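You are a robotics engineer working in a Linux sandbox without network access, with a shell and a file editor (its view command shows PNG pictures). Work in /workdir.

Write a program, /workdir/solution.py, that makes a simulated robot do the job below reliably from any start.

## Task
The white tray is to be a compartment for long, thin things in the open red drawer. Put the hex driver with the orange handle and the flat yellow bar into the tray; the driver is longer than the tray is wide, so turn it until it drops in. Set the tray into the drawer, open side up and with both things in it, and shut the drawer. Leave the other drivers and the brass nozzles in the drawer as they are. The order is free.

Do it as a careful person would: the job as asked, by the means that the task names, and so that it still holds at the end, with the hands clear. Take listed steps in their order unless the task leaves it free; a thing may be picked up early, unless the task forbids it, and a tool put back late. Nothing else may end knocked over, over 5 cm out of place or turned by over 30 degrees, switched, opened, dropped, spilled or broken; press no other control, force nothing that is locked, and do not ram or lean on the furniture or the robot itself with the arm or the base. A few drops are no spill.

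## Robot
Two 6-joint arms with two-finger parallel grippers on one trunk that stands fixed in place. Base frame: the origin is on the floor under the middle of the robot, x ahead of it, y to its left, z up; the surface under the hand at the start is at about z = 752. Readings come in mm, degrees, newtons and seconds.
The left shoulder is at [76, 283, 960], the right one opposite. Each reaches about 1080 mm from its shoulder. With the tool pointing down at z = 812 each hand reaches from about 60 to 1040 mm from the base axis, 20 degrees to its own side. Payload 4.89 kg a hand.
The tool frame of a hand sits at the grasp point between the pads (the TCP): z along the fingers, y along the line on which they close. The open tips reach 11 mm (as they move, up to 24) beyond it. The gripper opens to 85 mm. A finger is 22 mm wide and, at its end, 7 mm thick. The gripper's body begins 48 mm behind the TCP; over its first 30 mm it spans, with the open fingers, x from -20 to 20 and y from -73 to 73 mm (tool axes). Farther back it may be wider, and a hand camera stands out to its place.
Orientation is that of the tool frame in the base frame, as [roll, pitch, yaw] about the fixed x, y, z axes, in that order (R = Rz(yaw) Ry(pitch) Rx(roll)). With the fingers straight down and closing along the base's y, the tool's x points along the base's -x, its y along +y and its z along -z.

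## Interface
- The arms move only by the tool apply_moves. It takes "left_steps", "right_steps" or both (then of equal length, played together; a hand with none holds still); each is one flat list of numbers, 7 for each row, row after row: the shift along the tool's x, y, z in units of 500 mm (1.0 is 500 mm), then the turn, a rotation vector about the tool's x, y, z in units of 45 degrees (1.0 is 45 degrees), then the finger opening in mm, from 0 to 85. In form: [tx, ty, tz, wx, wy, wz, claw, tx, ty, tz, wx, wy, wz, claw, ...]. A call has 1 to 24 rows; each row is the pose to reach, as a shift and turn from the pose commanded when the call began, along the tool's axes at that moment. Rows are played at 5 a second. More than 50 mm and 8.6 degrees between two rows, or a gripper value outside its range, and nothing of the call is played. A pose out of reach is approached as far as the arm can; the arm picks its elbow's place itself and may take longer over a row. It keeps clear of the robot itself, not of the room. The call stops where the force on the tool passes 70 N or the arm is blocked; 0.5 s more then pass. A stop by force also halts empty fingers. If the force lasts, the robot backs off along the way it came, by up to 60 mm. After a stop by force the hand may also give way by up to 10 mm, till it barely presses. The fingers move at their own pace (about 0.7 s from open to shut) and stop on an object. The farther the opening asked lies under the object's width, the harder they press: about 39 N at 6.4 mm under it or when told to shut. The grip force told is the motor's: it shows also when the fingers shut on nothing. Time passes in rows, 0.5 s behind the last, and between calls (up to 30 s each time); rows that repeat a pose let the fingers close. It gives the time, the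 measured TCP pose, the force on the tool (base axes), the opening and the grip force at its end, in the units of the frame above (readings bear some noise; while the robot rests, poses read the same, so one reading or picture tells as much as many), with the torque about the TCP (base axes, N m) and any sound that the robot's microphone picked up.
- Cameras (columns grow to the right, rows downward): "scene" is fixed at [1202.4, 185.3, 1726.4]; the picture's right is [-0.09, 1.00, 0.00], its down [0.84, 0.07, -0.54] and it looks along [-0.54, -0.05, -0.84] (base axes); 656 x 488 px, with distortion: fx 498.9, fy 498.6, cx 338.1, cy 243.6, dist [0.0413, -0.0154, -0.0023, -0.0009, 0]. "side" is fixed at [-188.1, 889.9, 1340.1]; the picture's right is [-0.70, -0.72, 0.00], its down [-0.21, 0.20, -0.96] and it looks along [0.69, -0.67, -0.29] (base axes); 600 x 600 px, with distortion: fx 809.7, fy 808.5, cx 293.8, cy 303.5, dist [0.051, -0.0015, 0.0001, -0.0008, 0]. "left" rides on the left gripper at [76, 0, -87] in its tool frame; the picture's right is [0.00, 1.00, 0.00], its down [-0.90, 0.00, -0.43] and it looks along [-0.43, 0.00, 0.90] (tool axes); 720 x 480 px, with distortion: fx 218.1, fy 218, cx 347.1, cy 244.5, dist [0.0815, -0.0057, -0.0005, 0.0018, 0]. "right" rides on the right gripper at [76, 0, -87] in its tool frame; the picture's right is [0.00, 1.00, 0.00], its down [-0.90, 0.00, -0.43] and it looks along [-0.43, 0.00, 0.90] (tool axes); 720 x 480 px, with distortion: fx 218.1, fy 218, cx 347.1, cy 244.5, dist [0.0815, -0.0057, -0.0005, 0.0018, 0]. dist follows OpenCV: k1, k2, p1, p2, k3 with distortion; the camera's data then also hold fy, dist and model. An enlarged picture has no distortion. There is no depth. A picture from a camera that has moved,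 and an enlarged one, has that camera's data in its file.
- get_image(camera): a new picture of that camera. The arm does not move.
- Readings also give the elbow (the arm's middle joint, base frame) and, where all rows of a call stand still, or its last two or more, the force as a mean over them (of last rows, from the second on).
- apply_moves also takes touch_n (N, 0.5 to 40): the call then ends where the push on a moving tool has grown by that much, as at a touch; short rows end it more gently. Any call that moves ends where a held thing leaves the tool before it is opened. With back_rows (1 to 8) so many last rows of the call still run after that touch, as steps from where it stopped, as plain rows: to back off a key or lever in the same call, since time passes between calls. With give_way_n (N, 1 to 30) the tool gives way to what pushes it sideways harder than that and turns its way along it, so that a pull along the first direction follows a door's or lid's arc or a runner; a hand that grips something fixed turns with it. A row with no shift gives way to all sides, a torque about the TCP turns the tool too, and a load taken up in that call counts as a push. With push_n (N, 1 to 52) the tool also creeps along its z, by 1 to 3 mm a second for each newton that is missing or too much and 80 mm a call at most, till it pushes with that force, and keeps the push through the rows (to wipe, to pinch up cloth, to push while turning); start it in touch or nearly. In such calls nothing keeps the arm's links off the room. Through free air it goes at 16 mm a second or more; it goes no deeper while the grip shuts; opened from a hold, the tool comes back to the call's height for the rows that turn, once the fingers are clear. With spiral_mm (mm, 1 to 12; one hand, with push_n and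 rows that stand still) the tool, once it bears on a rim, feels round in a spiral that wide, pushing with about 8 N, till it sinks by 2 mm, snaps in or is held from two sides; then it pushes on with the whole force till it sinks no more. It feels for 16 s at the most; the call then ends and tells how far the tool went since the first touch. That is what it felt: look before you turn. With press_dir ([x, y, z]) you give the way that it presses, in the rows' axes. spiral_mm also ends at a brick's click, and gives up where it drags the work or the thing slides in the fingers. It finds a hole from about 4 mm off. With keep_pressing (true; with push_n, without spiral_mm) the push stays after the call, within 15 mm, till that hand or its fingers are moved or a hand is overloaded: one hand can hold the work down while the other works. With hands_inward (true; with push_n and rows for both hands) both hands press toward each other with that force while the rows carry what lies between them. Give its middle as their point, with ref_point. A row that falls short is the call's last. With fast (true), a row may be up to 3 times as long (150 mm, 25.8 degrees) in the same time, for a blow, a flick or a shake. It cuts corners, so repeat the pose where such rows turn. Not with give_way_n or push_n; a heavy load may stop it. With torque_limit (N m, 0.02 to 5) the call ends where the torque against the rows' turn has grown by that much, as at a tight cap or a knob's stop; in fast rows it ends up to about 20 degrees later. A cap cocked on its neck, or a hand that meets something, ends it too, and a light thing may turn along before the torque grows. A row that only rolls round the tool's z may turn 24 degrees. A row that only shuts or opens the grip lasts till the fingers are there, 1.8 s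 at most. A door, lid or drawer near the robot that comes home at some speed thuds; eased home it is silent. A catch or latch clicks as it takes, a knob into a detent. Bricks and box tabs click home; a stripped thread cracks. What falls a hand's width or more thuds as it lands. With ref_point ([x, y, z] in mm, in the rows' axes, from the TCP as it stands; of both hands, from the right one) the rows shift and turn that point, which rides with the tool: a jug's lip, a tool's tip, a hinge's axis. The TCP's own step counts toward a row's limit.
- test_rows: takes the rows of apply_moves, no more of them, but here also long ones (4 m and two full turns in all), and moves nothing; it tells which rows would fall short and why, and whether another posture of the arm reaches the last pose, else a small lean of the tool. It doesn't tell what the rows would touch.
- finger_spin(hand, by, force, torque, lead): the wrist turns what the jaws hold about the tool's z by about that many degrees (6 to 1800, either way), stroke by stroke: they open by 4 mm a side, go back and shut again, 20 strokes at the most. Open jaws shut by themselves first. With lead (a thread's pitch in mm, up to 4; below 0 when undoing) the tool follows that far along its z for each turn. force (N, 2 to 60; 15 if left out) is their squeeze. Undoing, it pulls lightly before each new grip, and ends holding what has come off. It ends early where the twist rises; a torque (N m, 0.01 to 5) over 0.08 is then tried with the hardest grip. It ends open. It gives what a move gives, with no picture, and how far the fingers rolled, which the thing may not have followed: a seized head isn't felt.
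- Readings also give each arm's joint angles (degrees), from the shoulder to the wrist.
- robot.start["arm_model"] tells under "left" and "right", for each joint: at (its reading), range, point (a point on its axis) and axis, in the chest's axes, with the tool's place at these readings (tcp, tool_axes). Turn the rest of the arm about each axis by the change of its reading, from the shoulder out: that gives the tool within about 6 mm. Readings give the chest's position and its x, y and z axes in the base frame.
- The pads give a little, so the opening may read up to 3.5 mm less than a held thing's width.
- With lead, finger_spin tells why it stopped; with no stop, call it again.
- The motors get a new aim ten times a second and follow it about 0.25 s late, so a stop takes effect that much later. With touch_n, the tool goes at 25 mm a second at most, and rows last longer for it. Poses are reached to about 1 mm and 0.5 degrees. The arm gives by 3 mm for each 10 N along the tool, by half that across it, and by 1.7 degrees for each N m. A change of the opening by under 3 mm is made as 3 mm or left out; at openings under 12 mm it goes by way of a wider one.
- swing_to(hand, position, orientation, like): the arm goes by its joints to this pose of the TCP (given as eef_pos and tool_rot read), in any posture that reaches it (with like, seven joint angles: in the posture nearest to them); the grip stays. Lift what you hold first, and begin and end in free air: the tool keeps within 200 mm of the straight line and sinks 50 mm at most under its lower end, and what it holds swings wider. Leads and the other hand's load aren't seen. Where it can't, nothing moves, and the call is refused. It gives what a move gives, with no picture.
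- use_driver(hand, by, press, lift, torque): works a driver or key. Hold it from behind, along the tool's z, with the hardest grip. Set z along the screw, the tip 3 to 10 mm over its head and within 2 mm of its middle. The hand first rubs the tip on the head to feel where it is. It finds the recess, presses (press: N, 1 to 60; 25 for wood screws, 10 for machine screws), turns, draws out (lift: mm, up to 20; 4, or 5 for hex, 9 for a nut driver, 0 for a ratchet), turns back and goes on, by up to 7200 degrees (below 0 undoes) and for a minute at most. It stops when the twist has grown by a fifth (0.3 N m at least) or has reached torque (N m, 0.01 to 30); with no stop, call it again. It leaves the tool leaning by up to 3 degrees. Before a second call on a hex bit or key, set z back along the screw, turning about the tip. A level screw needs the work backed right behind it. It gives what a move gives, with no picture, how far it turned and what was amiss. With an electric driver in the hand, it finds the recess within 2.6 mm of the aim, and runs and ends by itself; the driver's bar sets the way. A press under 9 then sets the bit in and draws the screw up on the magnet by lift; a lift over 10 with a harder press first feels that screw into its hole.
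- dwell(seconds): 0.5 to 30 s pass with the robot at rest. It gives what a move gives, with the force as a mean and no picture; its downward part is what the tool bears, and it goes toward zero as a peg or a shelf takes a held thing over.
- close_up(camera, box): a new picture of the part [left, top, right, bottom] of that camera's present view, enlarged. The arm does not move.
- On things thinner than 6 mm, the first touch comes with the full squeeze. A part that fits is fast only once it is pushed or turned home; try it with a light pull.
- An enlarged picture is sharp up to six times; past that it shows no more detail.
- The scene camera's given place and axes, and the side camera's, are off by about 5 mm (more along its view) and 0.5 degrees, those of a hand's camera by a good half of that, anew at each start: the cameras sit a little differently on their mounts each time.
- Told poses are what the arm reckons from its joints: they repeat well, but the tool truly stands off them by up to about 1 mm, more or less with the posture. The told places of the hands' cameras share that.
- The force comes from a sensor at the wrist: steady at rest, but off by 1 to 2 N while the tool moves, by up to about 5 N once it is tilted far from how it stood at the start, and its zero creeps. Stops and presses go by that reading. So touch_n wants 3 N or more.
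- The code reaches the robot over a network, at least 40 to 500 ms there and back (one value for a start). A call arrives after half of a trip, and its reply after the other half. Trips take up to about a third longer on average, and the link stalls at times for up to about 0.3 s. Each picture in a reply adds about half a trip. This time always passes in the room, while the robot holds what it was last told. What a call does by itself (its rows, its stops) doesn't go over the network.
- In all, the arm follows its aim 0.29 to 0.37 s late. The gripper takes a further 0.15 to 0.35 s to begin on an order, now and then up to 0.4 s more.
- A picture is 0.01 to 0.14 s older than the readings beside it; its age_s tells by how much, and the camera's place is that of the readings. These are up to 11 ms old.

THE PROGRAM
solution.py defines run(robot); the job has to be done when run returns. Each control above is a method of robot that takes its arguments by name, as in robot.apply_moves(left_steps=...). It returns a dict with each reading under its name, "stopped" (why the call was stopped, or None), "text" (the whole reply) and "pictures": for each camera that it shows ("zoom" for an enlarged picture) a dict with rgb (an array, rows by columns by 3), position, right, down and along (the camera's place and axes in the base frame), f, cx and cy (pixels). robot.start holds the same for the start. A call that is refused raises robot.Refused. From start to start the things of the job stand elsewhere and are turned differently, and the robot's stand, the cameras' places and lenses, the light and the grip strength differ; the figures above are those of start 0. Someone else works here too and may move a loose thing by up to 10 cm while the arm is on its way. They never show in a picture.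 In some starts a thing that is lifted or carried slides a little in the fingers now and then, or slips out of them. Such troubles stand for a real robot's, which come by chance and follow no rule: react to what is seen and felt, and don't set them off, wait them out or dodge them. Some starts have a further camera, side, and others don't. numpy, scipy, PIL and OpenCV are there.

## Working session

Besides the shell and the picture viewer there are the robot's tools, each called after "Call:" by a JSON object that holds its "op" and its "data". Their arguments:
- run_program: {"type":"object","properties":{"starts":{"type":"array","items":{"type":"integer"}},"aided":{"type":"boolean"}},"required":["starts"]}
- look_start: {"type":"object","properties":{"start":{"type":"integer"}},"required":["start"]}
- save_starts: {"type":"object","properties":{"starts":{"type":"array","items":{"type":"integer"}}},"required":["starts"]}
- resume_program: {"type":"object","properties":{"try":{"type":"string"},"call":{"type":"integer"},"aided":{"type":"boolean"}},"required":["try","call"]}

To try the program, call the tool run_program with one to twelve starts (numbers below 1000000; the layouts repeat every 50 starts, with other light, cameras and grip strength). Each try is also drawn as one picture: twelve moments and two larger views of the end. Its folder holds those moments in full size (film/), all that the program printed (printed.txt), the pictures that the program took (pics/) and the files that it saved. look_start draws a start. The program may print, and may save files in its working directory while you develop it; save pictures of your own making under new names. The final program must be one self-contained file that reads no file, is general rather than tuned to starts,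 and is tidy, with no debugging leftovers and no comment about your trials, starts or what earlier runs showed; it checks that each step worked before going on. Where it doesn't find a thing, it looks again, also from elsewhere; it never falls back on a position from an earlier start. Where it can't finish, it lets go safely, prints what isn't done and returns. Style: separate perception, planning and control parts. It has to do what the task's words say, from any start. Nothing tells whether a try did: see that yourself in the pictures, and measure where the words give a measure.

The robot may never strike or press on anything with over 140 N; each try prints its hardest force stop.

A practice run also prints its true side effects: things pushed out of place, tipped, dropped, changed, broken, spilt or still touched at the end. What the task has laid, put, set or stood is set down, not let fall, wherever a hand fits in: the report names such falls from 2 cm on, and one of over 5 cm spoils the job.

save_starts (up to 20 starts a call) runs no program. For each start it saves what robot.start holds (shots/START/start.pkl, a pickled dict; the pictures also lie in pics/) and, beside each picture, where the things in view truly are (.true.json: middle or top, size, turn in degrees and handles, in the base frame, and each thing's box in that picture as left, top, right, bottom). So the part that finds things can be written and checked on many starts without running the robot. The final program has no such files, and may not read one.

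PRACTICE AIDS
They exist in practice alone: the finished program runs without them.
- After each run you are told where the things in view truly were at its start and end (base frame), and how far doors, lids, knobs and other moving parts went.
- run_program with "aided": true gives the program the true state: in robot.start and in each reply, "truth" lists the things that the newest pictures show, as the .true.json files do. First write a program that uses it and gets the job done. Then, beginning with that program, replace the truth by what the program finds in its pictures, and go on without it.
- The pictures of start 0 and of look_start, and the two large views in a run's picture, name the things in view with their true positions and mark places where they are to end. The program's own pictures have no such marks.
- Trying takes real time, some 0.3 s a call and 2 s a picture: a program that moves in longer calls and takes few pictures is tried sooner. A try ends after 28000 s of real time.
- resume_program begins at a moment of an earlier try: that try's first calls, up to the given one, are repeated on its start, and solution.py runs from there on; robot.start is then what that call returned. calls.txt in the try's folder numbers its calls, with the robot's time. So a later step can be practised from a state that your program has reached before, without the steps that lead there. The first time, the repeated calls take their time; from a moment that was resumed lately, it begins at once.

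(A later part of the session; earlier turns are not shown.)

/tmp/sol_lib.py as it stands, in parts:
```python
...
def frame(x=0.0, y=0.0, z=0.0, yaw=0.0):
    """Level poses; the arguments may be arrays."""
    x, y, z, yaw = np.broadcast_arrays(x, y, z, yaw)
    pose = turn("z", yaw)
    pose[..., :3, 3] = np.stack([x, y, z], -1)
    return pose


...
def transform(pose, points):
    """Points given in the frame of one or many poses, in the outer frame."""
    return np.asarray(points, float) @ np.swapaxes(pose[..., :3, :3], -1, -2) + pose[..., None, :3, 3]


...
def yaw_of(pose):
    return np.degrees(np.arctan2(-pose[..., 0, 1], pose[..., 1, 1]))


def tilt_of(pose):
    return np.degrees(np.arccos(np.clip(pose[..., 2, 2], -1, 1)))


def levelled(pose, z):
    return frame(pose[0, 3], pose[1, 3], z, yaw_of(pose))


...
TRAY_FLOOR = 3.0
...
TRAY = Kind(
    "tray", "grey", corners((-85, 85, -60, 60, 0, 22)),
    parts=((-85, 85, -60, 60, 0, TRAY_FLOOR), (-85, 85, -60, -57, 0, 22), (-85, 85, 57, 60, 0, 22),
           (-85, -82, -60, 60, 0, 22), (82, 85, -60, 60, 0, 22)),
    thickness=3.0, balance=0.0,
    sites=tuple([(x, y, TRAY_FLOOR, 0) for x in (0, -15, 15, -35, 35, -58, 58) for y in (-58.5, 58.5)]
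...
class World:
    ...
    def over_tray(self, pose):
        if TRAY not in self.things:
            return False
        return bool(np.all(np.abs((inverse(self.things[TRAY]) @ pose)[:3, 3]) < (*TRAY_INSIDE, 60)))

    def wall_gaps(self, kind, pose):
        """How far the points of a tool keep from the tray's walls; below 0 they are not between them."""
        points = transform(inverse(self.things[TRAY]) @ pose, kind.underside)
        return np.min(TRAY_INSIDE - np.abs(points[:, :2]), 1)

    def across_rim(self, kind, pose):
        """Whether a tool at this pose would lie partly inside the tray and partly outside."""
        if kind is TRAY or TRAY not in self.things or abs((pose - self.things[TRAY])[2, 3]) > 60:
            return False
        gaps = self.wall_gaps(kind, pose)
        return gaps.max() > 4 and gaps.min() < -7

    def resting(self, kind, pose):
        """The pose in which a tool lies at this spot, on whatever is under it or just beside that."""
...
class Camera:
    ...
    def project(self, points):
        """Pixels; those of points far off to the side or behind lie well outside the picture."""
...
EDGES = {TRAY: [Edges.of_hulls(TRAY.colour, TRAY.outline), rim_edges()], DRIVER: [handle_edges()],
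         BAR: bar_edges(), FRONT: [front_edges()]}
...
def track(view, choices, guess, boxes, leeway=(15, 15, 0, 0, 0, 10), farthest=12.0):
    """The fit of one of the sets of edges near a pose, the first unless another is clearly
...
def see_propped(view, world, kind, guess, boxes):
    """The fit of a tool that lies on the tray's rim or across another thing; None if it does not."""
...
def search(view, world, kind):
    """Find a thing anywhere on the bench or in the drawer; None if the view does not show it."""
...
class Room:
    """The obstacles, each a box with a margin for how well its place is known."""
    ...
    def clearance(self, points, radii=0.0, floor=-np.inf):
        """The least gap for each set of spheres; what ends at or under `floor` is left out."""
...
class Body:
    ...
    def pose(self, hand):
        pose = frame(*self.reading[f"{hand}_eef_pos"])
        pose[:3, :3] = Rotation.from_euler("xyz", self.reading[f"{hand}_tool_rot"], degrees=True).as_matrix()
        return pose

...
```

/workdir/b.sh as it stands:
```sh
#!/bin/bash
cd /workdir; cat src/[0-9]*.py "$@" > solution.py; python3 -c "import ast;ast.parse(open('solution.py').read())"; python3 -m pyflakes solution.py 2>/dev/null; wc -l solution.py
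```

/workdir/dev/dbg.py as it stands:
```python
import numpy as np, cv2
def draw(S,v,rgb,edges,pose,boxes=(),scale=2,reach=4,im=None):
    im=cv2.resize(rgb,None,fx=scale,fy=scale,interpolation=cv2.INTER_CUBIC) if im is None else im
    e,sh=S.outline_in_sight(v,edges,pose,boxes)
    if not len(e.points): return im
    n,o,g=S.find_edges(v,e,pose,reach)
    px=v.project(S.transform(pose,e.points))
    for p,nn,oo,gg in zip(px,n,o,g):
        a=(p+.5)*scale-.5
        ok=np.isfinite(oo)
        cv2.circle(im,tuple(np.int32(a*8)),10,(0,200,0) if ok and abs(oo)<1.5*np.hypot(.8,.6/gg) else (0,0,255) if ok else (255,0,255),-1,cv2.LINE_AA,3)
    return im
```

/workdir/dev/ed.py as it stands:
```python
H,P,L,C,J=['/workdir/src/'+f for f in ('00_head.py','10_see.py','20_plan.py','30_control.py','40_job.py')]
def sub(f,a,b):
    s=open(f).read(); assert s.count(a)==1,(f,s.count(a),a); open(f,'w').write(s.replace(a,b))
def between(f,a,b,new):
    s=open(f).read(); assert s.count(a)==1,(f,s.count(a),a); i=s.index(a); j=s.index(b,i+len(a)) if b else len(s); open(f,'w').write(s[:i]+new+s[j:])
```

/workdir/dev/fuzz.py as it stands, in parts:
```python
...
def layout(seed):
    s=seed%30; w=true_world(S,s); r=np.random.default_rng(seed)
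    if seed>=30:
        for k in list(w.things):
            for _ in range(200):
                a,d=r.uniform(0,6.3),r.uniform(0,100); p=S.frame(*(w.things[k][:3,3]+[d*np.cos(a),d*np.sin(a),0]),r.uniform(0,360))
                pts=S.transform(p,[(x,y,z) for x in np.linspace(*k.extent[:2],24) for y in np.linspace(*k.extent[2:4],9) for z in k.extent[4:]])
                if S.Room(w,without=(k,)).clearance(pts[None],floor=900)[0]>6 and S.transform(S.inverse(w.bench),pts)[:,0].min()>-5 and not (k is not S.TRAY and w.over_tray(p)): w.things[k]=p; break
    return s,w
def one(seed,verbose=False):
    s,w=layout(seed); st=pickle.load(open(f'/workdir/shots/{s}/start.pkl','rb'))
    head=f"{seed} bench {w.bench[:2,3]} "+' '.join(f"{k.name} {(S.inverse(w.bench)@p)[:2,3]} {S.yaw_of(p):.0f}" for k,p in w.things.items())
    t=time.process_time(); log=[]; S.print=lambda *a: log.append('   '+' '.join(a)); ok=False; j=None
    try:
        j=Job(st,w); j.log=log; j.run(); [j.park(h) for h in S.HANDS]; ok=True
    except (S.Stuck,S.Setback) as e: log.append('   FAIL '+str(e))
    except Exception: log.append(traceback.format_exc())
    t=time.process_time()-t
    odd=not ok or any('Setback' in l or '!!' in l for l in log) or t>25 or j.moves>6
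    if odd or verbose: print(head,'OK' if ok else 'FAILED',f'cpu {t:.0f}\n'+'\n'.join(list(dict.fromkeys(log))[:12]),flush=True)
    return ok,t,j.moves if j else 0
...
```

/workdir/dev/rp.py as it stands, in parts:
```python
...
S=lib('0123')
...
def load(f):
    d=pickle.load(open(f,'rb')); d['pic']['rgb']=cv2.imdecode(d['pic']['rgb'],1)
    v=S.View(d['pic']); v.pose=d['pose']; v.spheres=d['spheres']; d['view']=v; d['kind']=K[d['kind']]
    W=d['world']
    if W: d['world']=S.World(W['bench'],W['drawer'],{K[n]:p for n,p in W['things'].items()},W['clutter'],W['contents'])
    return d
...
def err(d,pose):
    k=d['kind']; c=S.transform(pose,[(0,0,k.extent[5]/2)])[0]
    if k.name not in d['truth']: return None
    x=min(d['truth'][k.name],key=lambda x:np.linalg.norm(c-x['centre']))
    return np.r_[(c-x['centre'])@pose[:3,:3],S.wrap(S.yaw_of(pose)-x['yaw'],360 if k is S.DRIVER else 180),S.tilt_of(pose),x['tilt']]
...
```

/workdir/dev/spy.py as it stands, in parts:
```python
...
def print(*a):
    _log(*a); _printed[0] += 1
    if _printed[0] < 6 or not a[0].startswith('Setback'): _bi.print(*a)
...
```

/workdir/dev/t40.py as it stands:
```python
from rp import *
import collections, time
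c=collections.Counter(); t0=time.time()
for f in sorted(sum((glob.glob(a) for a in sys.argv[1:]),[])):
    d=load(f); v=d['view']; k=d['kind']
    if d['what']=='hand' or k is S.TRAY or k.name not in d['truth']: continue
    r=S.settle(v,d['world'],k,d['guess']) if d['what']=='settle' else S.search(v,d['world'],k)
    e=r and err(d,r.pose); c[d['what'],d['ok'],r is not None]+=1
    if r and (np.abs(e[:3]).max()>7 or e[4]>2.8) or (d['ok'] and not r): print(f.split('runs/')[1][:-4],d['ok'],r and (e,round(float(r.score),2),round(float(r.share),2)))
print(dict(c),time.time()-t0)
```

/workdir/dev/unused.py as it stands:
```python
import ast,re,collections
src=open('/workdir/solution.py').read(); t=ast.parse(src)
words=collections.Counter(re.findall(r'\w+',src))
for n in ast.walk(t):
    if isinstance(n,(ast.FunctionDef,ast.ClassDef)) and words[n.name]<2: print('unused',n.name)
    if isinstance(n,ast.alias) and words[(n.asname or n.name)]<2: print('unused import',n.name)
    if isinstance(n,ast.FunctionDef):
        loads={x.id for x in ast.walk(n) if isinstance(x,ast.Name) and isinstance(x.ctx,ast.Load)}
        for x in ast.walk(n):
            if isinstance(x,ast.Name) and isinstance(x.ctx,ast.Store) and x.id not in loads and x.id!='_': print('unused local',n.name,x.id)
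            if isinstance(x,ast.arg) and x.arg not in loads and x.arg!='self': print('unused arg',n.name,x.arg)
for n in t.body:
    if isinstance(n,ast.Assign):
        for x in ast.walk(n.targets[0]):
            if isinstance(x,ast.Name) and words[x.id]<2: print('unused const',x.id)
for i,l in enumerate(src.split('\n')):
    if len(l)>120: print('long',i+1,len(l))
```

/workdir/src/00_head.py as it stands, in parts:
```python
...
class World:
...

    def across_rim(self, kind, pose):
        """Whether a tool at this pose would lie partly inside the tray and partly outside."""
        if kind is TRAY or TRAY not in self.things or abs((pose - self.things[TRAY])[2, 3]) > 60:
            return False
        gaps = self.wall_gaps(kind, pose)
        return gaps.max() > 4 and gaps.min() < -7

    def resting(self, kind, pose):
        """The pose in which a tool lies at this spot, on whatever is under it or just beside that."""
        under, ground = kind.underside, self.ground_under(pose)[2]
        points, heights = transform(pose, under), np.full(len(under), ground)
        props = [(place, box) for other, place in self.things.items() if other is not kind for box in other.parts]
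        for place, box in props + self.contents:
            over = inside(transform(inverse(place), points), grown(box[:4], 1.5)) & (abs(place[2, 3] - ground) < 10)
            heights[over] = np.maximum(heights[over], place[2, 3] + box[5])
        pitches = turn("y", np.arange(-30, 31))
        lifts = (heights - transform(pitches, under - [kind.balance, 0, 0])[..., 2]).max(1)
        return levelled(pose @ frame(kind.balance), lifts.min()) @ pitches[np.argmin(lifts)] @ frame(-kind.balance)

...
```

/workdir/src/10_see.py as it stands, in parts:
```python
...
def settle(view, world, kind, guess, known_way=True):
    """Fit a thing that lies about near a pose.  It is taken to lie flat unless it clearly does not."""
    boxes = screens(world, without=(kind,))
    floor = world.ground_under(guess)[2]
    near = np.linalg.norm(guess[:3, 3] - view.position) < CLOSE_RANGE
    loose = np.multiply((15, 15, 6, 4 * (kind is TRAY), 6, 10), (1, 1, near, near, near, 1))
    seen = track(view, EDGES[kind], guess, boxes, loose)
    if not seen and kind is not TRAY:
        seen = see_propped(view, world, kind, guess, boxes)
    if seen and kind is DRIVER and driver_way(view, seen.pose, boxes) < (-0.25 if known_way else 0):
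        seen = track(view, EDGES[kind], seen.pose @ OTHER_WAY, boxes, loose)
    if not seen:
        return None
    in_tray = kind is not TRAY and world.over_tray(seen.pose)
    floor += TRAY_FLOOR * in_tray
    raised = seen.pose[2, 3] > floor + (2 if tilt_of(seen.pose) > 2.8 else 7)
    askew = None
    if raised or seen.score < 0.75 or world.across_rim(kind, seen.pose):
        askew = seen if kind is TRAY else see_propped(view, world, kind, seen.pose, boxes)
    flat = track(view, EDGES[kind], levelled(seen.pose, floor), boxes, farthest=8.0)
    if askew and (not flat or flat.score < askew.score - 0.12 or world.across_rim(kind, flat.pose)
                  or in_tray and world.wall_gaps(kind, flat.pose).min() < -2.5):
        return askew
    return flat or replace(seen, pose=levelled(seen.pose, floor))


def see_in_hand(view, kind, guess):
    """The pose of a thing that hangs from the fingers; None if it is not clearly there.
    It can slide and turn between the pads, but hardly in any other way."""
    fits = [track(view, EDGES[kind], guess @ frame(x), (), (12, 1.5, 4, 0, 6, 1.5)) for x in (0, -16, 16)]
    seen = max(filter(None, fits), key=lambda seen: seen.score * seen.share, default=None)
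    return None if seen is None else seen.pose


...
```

```bash
cd /workdir/dev && export PYTHONPATH=.:$PYTHONPATH && cat > t43.py <<'E'
from rp import *
_s=S.settle; _p=S.see_propped
def st(view,world,kind,guess,known_way=True):
    r=_s(view,world,kind,guess,known_way); print('   guess',err(d,guess)[:4],'->',r and (err(d,r.pose),round(float(r.score),2),round(float(r.share),2))); return r
def sp(view,world,kind,guess,boxes):
    r=_p(view,world,kind,guess,boxes); print('      propped ->',r and (err(d,r.pose),round(float(r.score),2),round(float(r.share),2))); return r
S.settle=st; S.see_propped=sp
ims=[]
for f in sorted(glob.glob('../runs/017_start63/d*search_bar.pkl')):
    if int(f.split('/d')[1][:3])<72: continue
    d=load(f); print(f[-26:], list(k.name for k in d['world'].things)); S.search(d['view'],d['world'],S.BAR)
    if 'bar' in d['truth']:
        c=d['view'].project(np.array(d['truth']['bar'][0]['centre'],float)); im=np.pad(d['pic']['rgb'],((100,100),(100,100),(0,0)))
        x,y=np.clip(c,0,d['view'].size).astype(int); ims.append(cv2.putText(cv2.resize(im[y:y+200,x:x+200],(300,300)),f.split('/d')[1][:3],(5,20),0,.7,(255,0,0),2))
ims+= [ims[0]*0]*(-len(ims)%5)
cv2.imwrite('../v/t43.png',np.vstack([np.hstack(ims[i:i+5]) for i in range(0,len(ims),5)])[...,::-1])
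E
python t43.py
```

```text
63/d072_030_search_bar.pkl ['tray', 'driver']
      propped -> None
   guess [-103.4 -432.6  -22.   -27.7] -> None
      propped -> None
   guess [ -76.4 -431.5  -22.   -27.7] -> None
      propped -> (array([-12.2,   3.9,   1.4,  -2.6,   7.8,   1. ]), 1.0, 1.0)
      propped -> (array([-12.2,   3.9,   1.4,  -2.6,   7.8,   1. ]), 1.0, 1.0)
   guess [-87.1  64.5 -22.   -9.7] -> (array([-12.2,   3.9,   1.4,  -2.6,   7.8,   1. ]), 1.0, 1.0)
      propped -> None
   guess [ -61.8  325.1 -170.   -81.7] -> None
      propped -> None
   guess [-135.1 -284.3 -170.     8.3] -> None
      propped -> None
   guess [-240.1 -284.3 -170.     8.3] -> None
      propped -> None
   guess [-28.1 -82.6 -22.  -18.3] -> None
      propped -> None
   guess [ 29.4 -82.6 -22.  -18.3] -> None
      propped -> None
   guess [ -0.6 -82.6 -22.  -18.3] -> None
63/d075_031_search_bar.pkl ['tray', 'driver']
      propped -> None
   guess [327.2 286.6 -22.   14.3] -> None
      propped -> None
   guess [359.8 285.7 -22.   14.3] -> None
      propped -> None
   guess [ 29.8 -92.6 -22.  -15.7] -> None
      propped -> None
   guess [-385.1  220.7 -170.     8.3] -> None
      propped -> None
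   guess [-357.6  220.7 -170.     8.3] -> None
      propped -> None
   guess [-330.1  220.7 -170.     8.3] -> None
      propped -> None
   guess [ 31.9 -87.6 -22.  -18.3] -> None
      propped -> None
   guess [  4.4 -87.6 -22.  -18.3] -> None
      propped -> None
   guess [-20.6 -85.1 -22.  -18.3] -> None
63/d078_032_search_bar.pkl ['tray', 'driver']
   guess [ -0.4 -12.1 -22.   -3.7] -> (array([ -2. , -13.6, -19. ,   0. ,   0. ,   1. ]), 1.0, 0.52)
      propped -> (array([ 0.5, -1.1,  0.5,  0.8,  0.7,  1. ]), 0.99, 1.0)
      propped -> (array([ 0.5, -1.1,  0.5,  0.8,  0.7,  1. ]), 0.99, 1.0)
   guess [ 25.9 -11.6 -22.    2.3] -> (array([ -3.3, -11.1, -19. ,  -0.1,   0. ,   1. ]), 1.0, 0.53)
      propped -> None
   guess [ -39.  -104.1  -22.   -15.7] -> None
   guess [  2.2 -10.8 -22.   -6.3] -> (array([ -2. , -13.6, -19. ,   0. ,   0. ,   1. ]), 1.0, 0.52)
      propped -> (array([ 0.4, -1.1,  0.5,  0.7,  0.7,  1. ]), 0.99, 1.0)
      propped -> (array([ 0.5, -1.1,  0.5,  0.8,  0.7,  1. ]), 0.99, 1.0)
   guess [ 19.3 -23.5 -22.   17.7] -> (array([ -3.3, -11.1, -19. ,  -0.1,   0. ,   1. ]), 1.0, 0.53)
      propped -> None
   guess [  31.9 -100.1  -22.   -18.3] -> None
63/d080_033_search_bar.pkl ['tray', 'driver']
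      propped -> None
   guess [454.3  40.7 -22.   50.3] -> None
      propped -> None
   guess [480.9  40.3 -22.   50.3] -> None
      propped -> None
   guess [ 23.4 -91.3 -22.   74.3] -> None
      propped -> None
   guess [-45.1  85.6 -22.   71.7] -> None
      propped -> None
   guess [-37.8   6.9 -22.   -0.3] -> None
      propped -> None
   guess [-35.6 -95.1 -22.  -18.3] -> None
63/d084_034_search_bar.pkl ['tray', 'driver']
      propped -> None
   guess [353.6 145.9 -22.   68.3] -> None
      propped -> None
   guess [137.7 170.6 -22.   62.3] -> None
      propped -> None
   guess [107.2 170.1 -22.   62.3] -> None
      propped -> None
   guess [  20.7  222.6 -170.   -81.7] -> None
      propped -> None
   guess [  40.7  470.1 -170.   -81.7] -> None
      propped -> None
   guess [  48.2  222.6 -170.   -81.7] -> None
63/d088_035_search_bar.pkl ['tray', 'driver']
      propped -> None
   guess [-470.8  -65.4  -22.   -81.7] -> None
      propped -> None
   guess [-443.3  -65.4  -22.   -81.7] -> None
      propped -> None
   guess [-74.2 272.7 -22.  -21.7] -> None
      propped -> None
   guess [-385.1 -244.3 -170.     8.3] -> None
      propped -> None
   guess [-357.6 -244.3 -170.     8.3] -> None
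      propped -> None
   guess [-330.1 -244.3 -170.     8.3] -> None
63/d091_036_search_bar.pkl ['tray', 'driver']
      propped -> None
   guess [ 462.6 -102.9  -22.    68.3] -> None
      propped -> None
   guess [ 422.7 -146.1  -22.    74.3] -> None
      propped -> None
   guess [496.4 -50.9 -22.   62.3] -> None
      propped -> None
   guess [  35.7  217.6 -170.   -81.7] -> None
      propped -> None
   guess [  45.7  470.1 -170.   -81.7] -> None
      propped -> None
   guess [  63.2  217.6 -170.   -81.7] -> None
      propped -> (array([-0.6, -0.5,  0. ,  1.4,  1.2,  1. ]), 1.0, 0.99)
      propped -> (array([-0.6, -0.5,  0. ,  1.4,  1.2,  1. ]), 1.0, 0.99)
   guess [ 11.8 -31.  -22.   23.7] -> (array([ -7.5, -16.7, -19. ,  -1.5,   0. ,   1. ]), 1.0, 0.41)
      propped -> None
   guess [-33.1  14.9 -22.  -18.3] -> None
      propped -> None
   guess [ 31.9  14.9 -22.  -18.3] -> None
63/d094_037_search_bar.pkl ['tray', 'driver']
      propped -> None
   guess [ 150.8  134.8 -170.   -15.7] -> None
      propped -> None
   guess [  36.7  227.2 -170.   -51.7] -> None
      propped -> None
   guess [  45.1   80.2 -170.   -87.7] -> None
63/d098_038_search_bar.pkl ['tray', 'driver']
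      propped -> None
   guess [ 164.7  386.8 -170.   -69.7] -> None
      propped -> None
   guess [-199.3  470.1 -170.   -81.7] -> None
      propped -> None
   guess [-171.8  470.1 -170.   -81.7] -> None
63/d102_039_search_bar.pkl ['tray', 'driver']
      propped -> None
   guess [ 44.3  76.7 -22.   74.3] -> None
      propped -> None
   guess [  0.7  76.5 -22.   74.3] -> None
      propped -> None
   guess [ 37.7 -81.2 -22.  -21.7] -> None
      propped -> None
   guess [-385.1 -284.3 -170.     8.3] -> None
      propped -> None
   guess [-199.3  470.1 -170.   -81.7] -> None
      propped -> None
   guess [-199.3  277.6 -170.   -81.7] -> None
      propped -> None
   guess [ 29.4 -80.1 -22.  -18.3] -> None
      propped -> None
   guess [-37.6 -76.9 -22.   71.7] -> None
      propped -> None
   guess [ -5.6 -77.6 -22.  -18.3] -> None
63/d105_040_search_bar.pkl ['tray', 'driver']
      propped -> (array([-22.2,  -0.9,   1.2,  -1.5,   2.6,   1. ]), 0.66, 1.0)
      propped -> (array([-22.2,  -0.9,   1.2,  -1.5,   2.6,   1. ]), 0.66, 1.0)
   guess [-26.9  27.2 -22.   14.3] -> (array([-22.2,  -0.9,   1.2,  -1.5,   2.6,   1. ]), 0.66, 1.0)
   guess [ -2.1  26.7 -22.    8.3] -> (array([ -2.4,  19.2, -19. ,  -0.5,   0. ,   1. ]), 0.98, 0.51)
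      propped -> None
   guess [ -35.7 -105.3  -22.   -15.7] -> None
      propped -> None
   guess [ -94.3  237.6 -170.   -81.7] -> None
      propped -> None
   guess [ -66.8  237.6 -170.   -81.7] -> None
      propped -> None
   guess [ -39.3  237.6 -170.   -81.7] -> None
   guess [ 10.3 -16.3 -22.  -12.3] -> (array([  2.4, -19.2, -19. ,  -0.5,   0. ,   1. ]), 0.98, 0.51)
      propped -> (array([22.1,  0.9,  1.2, -1.5,  2.7,  1. ]), 0.66, 1.0)
      propped -> (array([22.1,  0.9,  1.1, -1.5,  2.7,  1. ]), 0.66, 1.0)
   guess [ 23.9 -29.9 -22.   17.7] -> (array([22.1,  0.9,  1.1, -1.5,  2.7,  1. ]), 0.66, 1.0)
      propped -> None
   guess [-30.6  17.4 -22.  -18.3] -> None
63/d107_041_search_bar.pkl ['tray', 'driver']
      propped -> None
   guess [456.   42.5 -22.   50.3] -> None
      propped -> None
   guess [428.4 -50.8 -22.   62.3] -> None
      propped -> None
   guess [ 23.4 -91.3 -22.   74.3] -> None
      propped -> None
   guess [-45.1  85.6 -22.   71.7] -> None
      propped -> None
   guess [-40.9   5.3 -22.   -0.3] -> None
      propped -> None
   guess [-35.6 -95.1 -22.  -18.3] -> None
63/d111_042_search_bar.pkl ['tray', 'driver']
      propped -> None
   guess [ 44.3  76.7 -22.   74.3] -> None
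      propped -> None
   guess [ 14.1  77.  -22.   74.3] -> None
      propped -> None
   guess [ 30.1 -87.  -22.  -15.7] -> None
      propped -> None
   guess [-307.6  158.2 -170.     8.3] -> None
      propped -> None
   guess [-37.6 -76.9 -22.   71.7] -> None
      propped -> None
   guess [ 31.9 -82.6 -22.  -18.3] -> None
      propped -> None
   guess [-10.1 -76.9 -22.   71.7] -> None
63/d115_043_search_bar.pkl ['tray', 'driver']
      propped -> None
   guess [-204.5 -238.7  -22.    62.3] -> None
      propped -> None
   guess [-458.3  -65.4  -22.   -81.7] -> None
      propped -> None
   guess [-387.4  362.3  -22.   -27.7] -> None
63/d118_044_search_bar.pkl ['tray', 'driver']
   guess [ 12.7 -16.1 -22.   -9.7] -> (array([  5.3, -19.3, -19. ,   0.4,   0. ,   1. ]), 0.98, 0.54)
      propped -> (array([-0.4,  1.9,  0.6,  0.7,  2.1,  1. ]), 1.0, 1.0)
      propped -> (array([-0.4,  1.9,  0.6,  0.7,  2.1,  1. ]), 1.0, 1.0)
   guess [-29.4  27.4 -22.   14.3] -> (array([-0.4,  1.9,  0.6,  0.7,  2.1,  1. ]), 1.0, 1.0)
      propped -> None
   guess [ 59.9  94.7 -22.   68.3] -> None
      propped -> None
   guess [-124.3  470.1 -170.   -81.7] -> None
      propped -> None
   guess [ -96.8  470.1 -170.   -81.7] -> None
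      propped -> None
   guess [ -69.3  470.1 -170.   -81.7] -> None
   guess [ 11.5 -15.4 -22.   -6.3] -> (array([  5.3, -19.3, -19. ,   0.4,   0. ,   1. ]), 0.98, 0.54)
      propped -> (array([ 0.4, -1.9,  0.6,  0.7,  2.2,  1. ]), 1.0, 1.0)
      propped -> (array([ 0.4, -1.9,  0.6,  0.7,  2.1,  1. ]), 1.0, 1.0)
   guess [ 26.  -31.4 -22.   17.7] -> (array([ 0.4, -1.9,  0.6,  0.7,  2.1,  1. ]), 1.0, 1.0)
      propped -> (array([ 0.4, -1.9,  0.6,  0.7,  2.2,  1. ]), 1.0, 1.0)
   guess [-18.6 -22.  -22.    5.7] -> (array([ 0.4, -1.9,  0.6,  0.7,  2.2,  1. ]), 1.0, 1.0)
63/d121_045_search_bar.pkl ['tray', 'driver']
      propped -> None
   guess [-31.6 124.9 -22.   50.3] -> None
      propped -> None
   guess [-58.2 125.3 -22.   50.3] -> None
      propped -> None
   guess [-129.2  153.6  -22.    14.3] -> None
      propped -> None
   guess [ -95.2  189.7 -170.    20.3] -> None
      propped -> None
   guess [ -54.3   72.6 -170.   -81.7] -> None
      propped -> None
   guess [ -26.8   72.6 -170.   -81.7] -> None
63/d124_046_search_bar.pkl ['tray', 'driver']
      propped -> None
   guess [-385.3  283.4  -22.   -69.7] -> None
      propped -> None
   guess [-410.8  283.7  -22.   -69.7] -> None
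      propped -> None
   guess [-436.3  284.   -22.   -69.7] -> None
      propped -> None
   guess [-237.6 -284.3 -170.     8.3] -> None
      propped -> None
   guess [-210.1 -284.3 -170.     8.3] -> None
      propped -> None
   guess [-182.6 -284.3 -170.     8.3] -> None
```

View /workdir/v/t43.png

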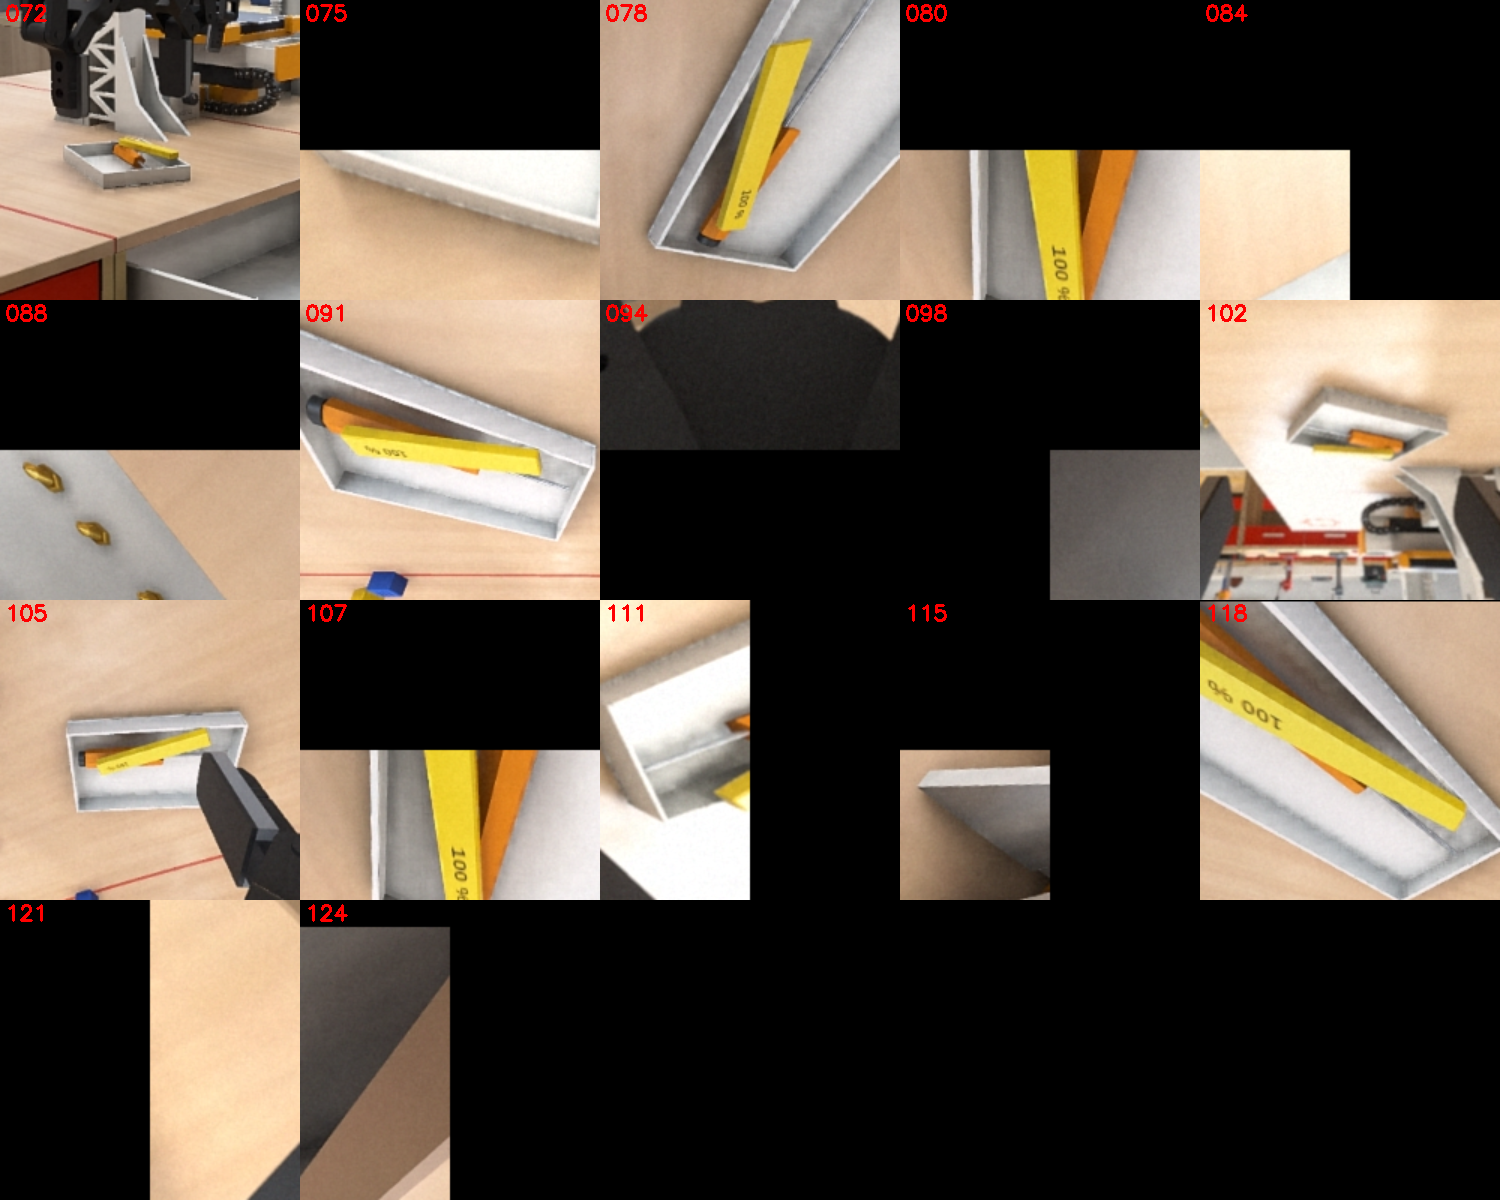

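```bash
cd /workdir/dev && export PYTHONPATH=.:$PYTHONPATH && python - <<'E'
from ed import *
between(P,'''    in_tray = kind is not TRAY and world.over_tray(seen.pose)
''','''def see_in_hand''','''    floor += TRAY_FLOOR * (kind is not TRAY and world.over_tray(seen.pose))
    raised = seen.pose[2, 3] > floor + (2 if tilt_of(seen.pose) > 2.8 else 7)
    flat = track(view, EDGES[kind], levelled(seen.pose, floor), boxes, farthest=8.0)
    if kind is TRAY:
        askew = seen if raised or seen.score < 0.75 else None
    elif raised or min(seen.score, seen.share) < 0.75 or world.meets_wall(kind, seen.pose):
        askew = see_propped(view, world, kind, seen.pose, boxes)
    else:
        askew = None
    if askew and (not flat or world.meets_wall(kind, flat.pose) or askew.score > flat.score + 0.12
                  or askew.score > flat.score - 0.05 and askew.share > flat.share + 0.25):
        return askew
    return flat or replace(seen, pose=levelled(seen.pose, floor))


''')
between(H,'''    def across_rim(self, kind, pose):''','''    def resting(''','''    def meets_wall(self, kind, pose):
        """Whether a tool that lay flat at this pose would clearly cut through a wall of the tray."""
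        if kind is TRAY or TRAY not in self.things or abs((pose - self.things[TRAY])[2, 3]) > 60:
            return False
        gaps = self.wall_gaps(kind, pose)
        return gaps.max() > 2 and gaps.min() < -2.5

''')
E
(python t40.py '../runs/016*/d*.pkl' '../runs/019*/d*.pkl' > /tmp/t40.txt 2>&1 &); python t42.py '../runs/017*/d*.pkl' '../runs/018*/d*.pkl' '../runs/019*410/d*.pkl' '../runs/020*/d*.pkl'; sleep 60; cat /tmp/t40.txt
```

```text
017_start54/d047_018_settle_driver none [ 30.8 -55.4  32. ] False 194
017_start63/d075_031_search_bar none [-1.9 35.1 27. ] False 343
017_start63/d080_033_search_bar none [-1.9 35.1 27. ] False 173
017_start63/d084_034_search_bar none [-1.9 35.1 27. ] False 535
017_start63/d088_035_search_bar none [-1.9 35.1 27. ] False 474
017_start63/d094_037_search_bar none [-1.9 35.1 27. ] False 343
017_start63/d098_038_search_bar none [-1.9 35.1 27. ] False 361
017_start63/d102_039_search_bar none [-1.9 35.1 27. ] False 451
017_start63/d107_041_search_bar none [-1.9 35.1 27. ] False 173
017_start63/d111_042_search_bar none [-1.9 35.1 27. ] False 520
017_start63/d115_043_search_bar none [-1.9 35.1 27. ] False 511
017_start63/d121_045_search_bar none [-1.9 35.1 27. ] False 350
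017_start63/d124_046_search_bar none [-1.9 35.1 27. ] False 233
018_start101/d045_019_search_driver true [  5.6 -31.8  13. ] 0 err [ 0.6 -0.8  4.4  0.3  5.8  0. ] 1.0
{(np.False_, False): 85, (np.True_, True): 30, (np.True_, None): 13, (np.False_, True): 1, (np.False_, None): 7}
019_start410/d057_022_search_bar True (array([-1.8,  0.2,  0.8, -0.3, 14.3, 14. ]), 1.0, 0.88)
019_start410/d059_023_search_bar True (array([-1.5, -0.2,  0.3,  2.2, 16.5, 14. ]), 1.0, 1.0)
019_start410/d060_024_settle_bar True (array([-1.3,  0. ,  0.3,  1.1, 15. , 14. ]), 1.0, 1.0)
019_start410/d062_025_settle_bar True (array([-0.5,  0.3, -0.2,  0.1, 14.4, 14. ]), 1.0, 1.0)
019_start410/d093_040_search_driver True (array([-4.7, -8.1,  0. ,  0.8,  0. ,  0. ]), 0.98, 1.0)
019_start410/d101_044_search_bar True (array([3.4, 8.8, 0. , 0.4, 0. , 0. ]), 0.99, 1.0)
019_start676/d011_010_search_bar True (array([-5.3, 13.9,  0. , -0.5,  0. ,  0. ]), 0.89, 1.0)
019_start676/d086_039_search_driver True (array([-0.9, -9.1,  0. , -0.4,  0. ,  0. ]), 0.96, 0.9)
019_start676/d093_043_search_bar True (array([-3.4,  8.1,  0. , -0.5,  0. ,  0. ]), 0.97, 0.85)
{('search', True, True): 77, ('settle', True, True): 215, ('search', False, False): 30, ('settle', False, False): 6} 170.43067073822021
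```

```bash
cd /workdir && python - <<'E'
import glob,re,collections
c=collections.Counter(); runs=0
for f in sorted(glob.glob('runs/0*/log.txt')):
    r=f.split('/')[1]
    if r[:3] in ('015',): continue
    cur=None; runs+=1; t0=None
    L=open(f).read().split('\n')
    for i,l in enumerate(L):
        m=re.match(r'MOVE #\d+ t([\d.]+) (\w+) (\w+) -> (\w+).* bal (\d)',l)
        if m: cur=(m[3],m[4],m[5]); c['moves',cur]+=1
        if 'bench [' in l: bench=l.split('bench')[1]
        if l.startswith('   #') and 'held thing left' in l:
            c['slip',cur]+=1
            if cur[0]=='tray': print(r,cur,bench,l[:70], re.search(r'row \d+',l)[0], '|', L[-3][:30])
print(runs)
for k in sorted(c): print(k,c[k])
E
```

```text
010_start0 ('tray', 'drawer', '1')  [675.7  18.7]    #49 t102.2 left [629.0, 144.9, 964.7] F [0.2, -0.3, -0.5] gap 0.0 [ row 7 | Done: both things lie in the t
010_start3 ('tray', 'drawer', '1')  [627.3 -34.9]    #61 t128.0 right [853.7, -2.3, 966.2] F [0.4, 0.2, -0.5] gap 0.0 [' row 1 | Done: both things lie in the t
011_start11 ('tray', 'drawer', '1')  [673.  -29.5]    #134 t234.3 left [716.6, 53.4, 964.8] F [-0.4, 0.1, 0.3] gap 0.0 [' row 4 | Done: both things lie in the t
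011_start14 ('tray', 'drawer', '1')  [679.1 -34.7]    #49 t114.5 left [609.0, 52.4, 963.5] F [0.2, 0.4, -0.3] gap 0.0 ['s row 8 | Done: both things lie in the t
016_start79 ('tray', 'drawer', '1')  [626.7 -31.8]    #61 t138.1 left [881.1, 161.5, 964.7] F [-0.7, 0.2, -1.1] gap 0.0 [ row 4 | Done: both things lie in the t
016_start79 ('tray', 'drawer', '1')  [626.7 -31.8]    #78 t168.4 left [882.9, 160.1, 965.0] F [-0.2, 0.2, -1.0] gap 0.0 [ row 4 | Done: both things lie in the t
018_start104 ('tray', 'drawer', '1')  [677.3  17.2]    #84 t162.8 left [769.1, 102.3, 964.4] F [0.1, 0.2, -0.9] gap 0.0 [' row 5 | Done: both things lie in the t
019_start302 ('tray', 'drawer', '1')  [624.4 -29.2]    #54 t113.2 right [635.7, -10.5, 964.0] F [-0.9, 0.0, -0.3] gap 0.0  row 7 | Done: both things lie in the t
019_start410 ('tray', 'drawer', '1')  [726.5 -29.1]    #82 t160.8 left [600.9, 56.9, 964.0] F [-0.4, -0.3, -0.1] gap 0.0 [ row 7 | Gave up: too many steps have f
019_start410 ('tray', 'drawer', '1')  [726.5 -29.1]    #138 t273.6 left [830.8, 161.6, 964.9] F [-0.1, -1.0, -0.3] gap 0.0 row 4 | Gave up: too many steps have f
019_start620 ('tray', 'drawer', '1')  [523.2  21.8]    #61 t139.2 left [848.1, 87.5, 964.2] F [-0.5, -0.4, -0.3] gap 0.0 [ row 4 | Done: both things lie in the t
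019_start620 ('tray', 'drawer', '1')  [523.2  21.8]    #80 t179.1 left [644.9, 92.2, 965.1] F [-0.5, -0.1, -0.2] gap 0.0 [ row 8 | Done: both things lie in the t
019_start676 ('tray', 'drawer', '1')  [574.7  66.7]    #74 t149.3 right [479.3, 118.0, 963.4] F [0.1, -0.4, -0.4] gap 0.0  row 8 | Done: both things lie in the t
020_start355 ('tray', 'drawer', '1')  [674.7 -79.8]    #84 t183.2 right [723.0, -1.8, 966.1] F [-0.1, 0.6, -0.4] gap 0.0 [ row 10 | Done: both things lie in the t
63
('moves', ('bar', 'bench', '0')) 18
('moves', ('bar', 'tray', '1')) 82
('moves', ('driver', 'bench', '0')) 1
('moves', ('driver', 'tray', '0')) 6
('moves', ('driver', 'tray', '1')) 88
('moves', ('tray', 'bench', '0')) 10
('moves', ('tray', 'bench', '1')) 19
('moves', ('tray', 'drawer', '1')) 85
('slip', ('bar', 'tray', '1')) 5
('slip', ('driver', 'tray', '1')) 8
('slip', ('tray', 'drawer', '1')) 14
```

```bash
cd /workdir/dev && export PYTHONPATH=.:$PYTHONPATH && python - <<'E'
from ed import *
sub('fuzz.py','''    return s,w
def one''','''    if seed>=10000:
        T=w.things[S.TRAY]
        if seed%3==0:
            T=w.things[S.TRAY]=w.bench@S.frame(r.uniform(5,120),r.uniform(-50,200),900,r.uniform(0,360))
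        inn=[S.DRIVER,S.BAR] if seed%2 or seed%3==0 else [[S.DRIVER,S.BAR][r.integers(2)]]
        for k in inn: del w.things[k]
        for k in inn:
            for _ in range(20000):
                p=T@S.frame(r.uniform(-40,40),r.choice([r.uniform(-49,49),r.uniform(33,49)*r.choice([-1,1])]),3,r.choice([r.uniform(0,360),r.normal(0,8),r.normal(180,8)]))
                if w.wall_gaps(k,p).min()>0 and S.Room(w,without=(k,S.TRAY)).clearance(S.transform(p,k.underside)[None],floor=903)[0]>-1: w.things[k]=p; break
            else: return layout(seed+3000)
    return s,w
def one''')
sub('fuzz.py','''for k,p in w.things.items())
    t=''','''for k,p in w.things.items())+' load '+' '.join(f"{k.name} {p[:2,3]} {S.yaw_of(p):.0f}" for k,p in w.load().items())
    t=''')
E
(timeout 560 python fuzz.py 10000:10050 > /tmp/f1.txt 2>&1 &); timeout 560 python fuzz.py 10050:10100 > /tmp/f2.txt 2>&1; sleep 15; cat /tmp/f1.txt /tmp/f2.txt | cut -c1-220
```

```text
ok 50 of 50 cpu 4.7 moves [ 0 28 11  6  3  2]
```

```bash
sleep 20; cat /tmp/f1.txt /tmp/f2.txt | cut -c1-220; pgrep -af fuzz
```

```text
ok 50 of 50 cpu 5.1 moves [ 0 20 17  3  8  2]
ok 50 of 50 cpu 4.7 moves [ 0 28 11  6  3  2]
```

```bash
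cd /workdir && ./b.sh && python dev/unused.py; ./b.sh dev/spy.py; cd dev; export PYTHONPATH=.:$PYTHONPATH; (timeout 3000 python fuzz.py 10100:10300 300:400 > /tmp/f1.txt 2>&1 &)
```

```text
1975 solution.py
2068 solution.py
```

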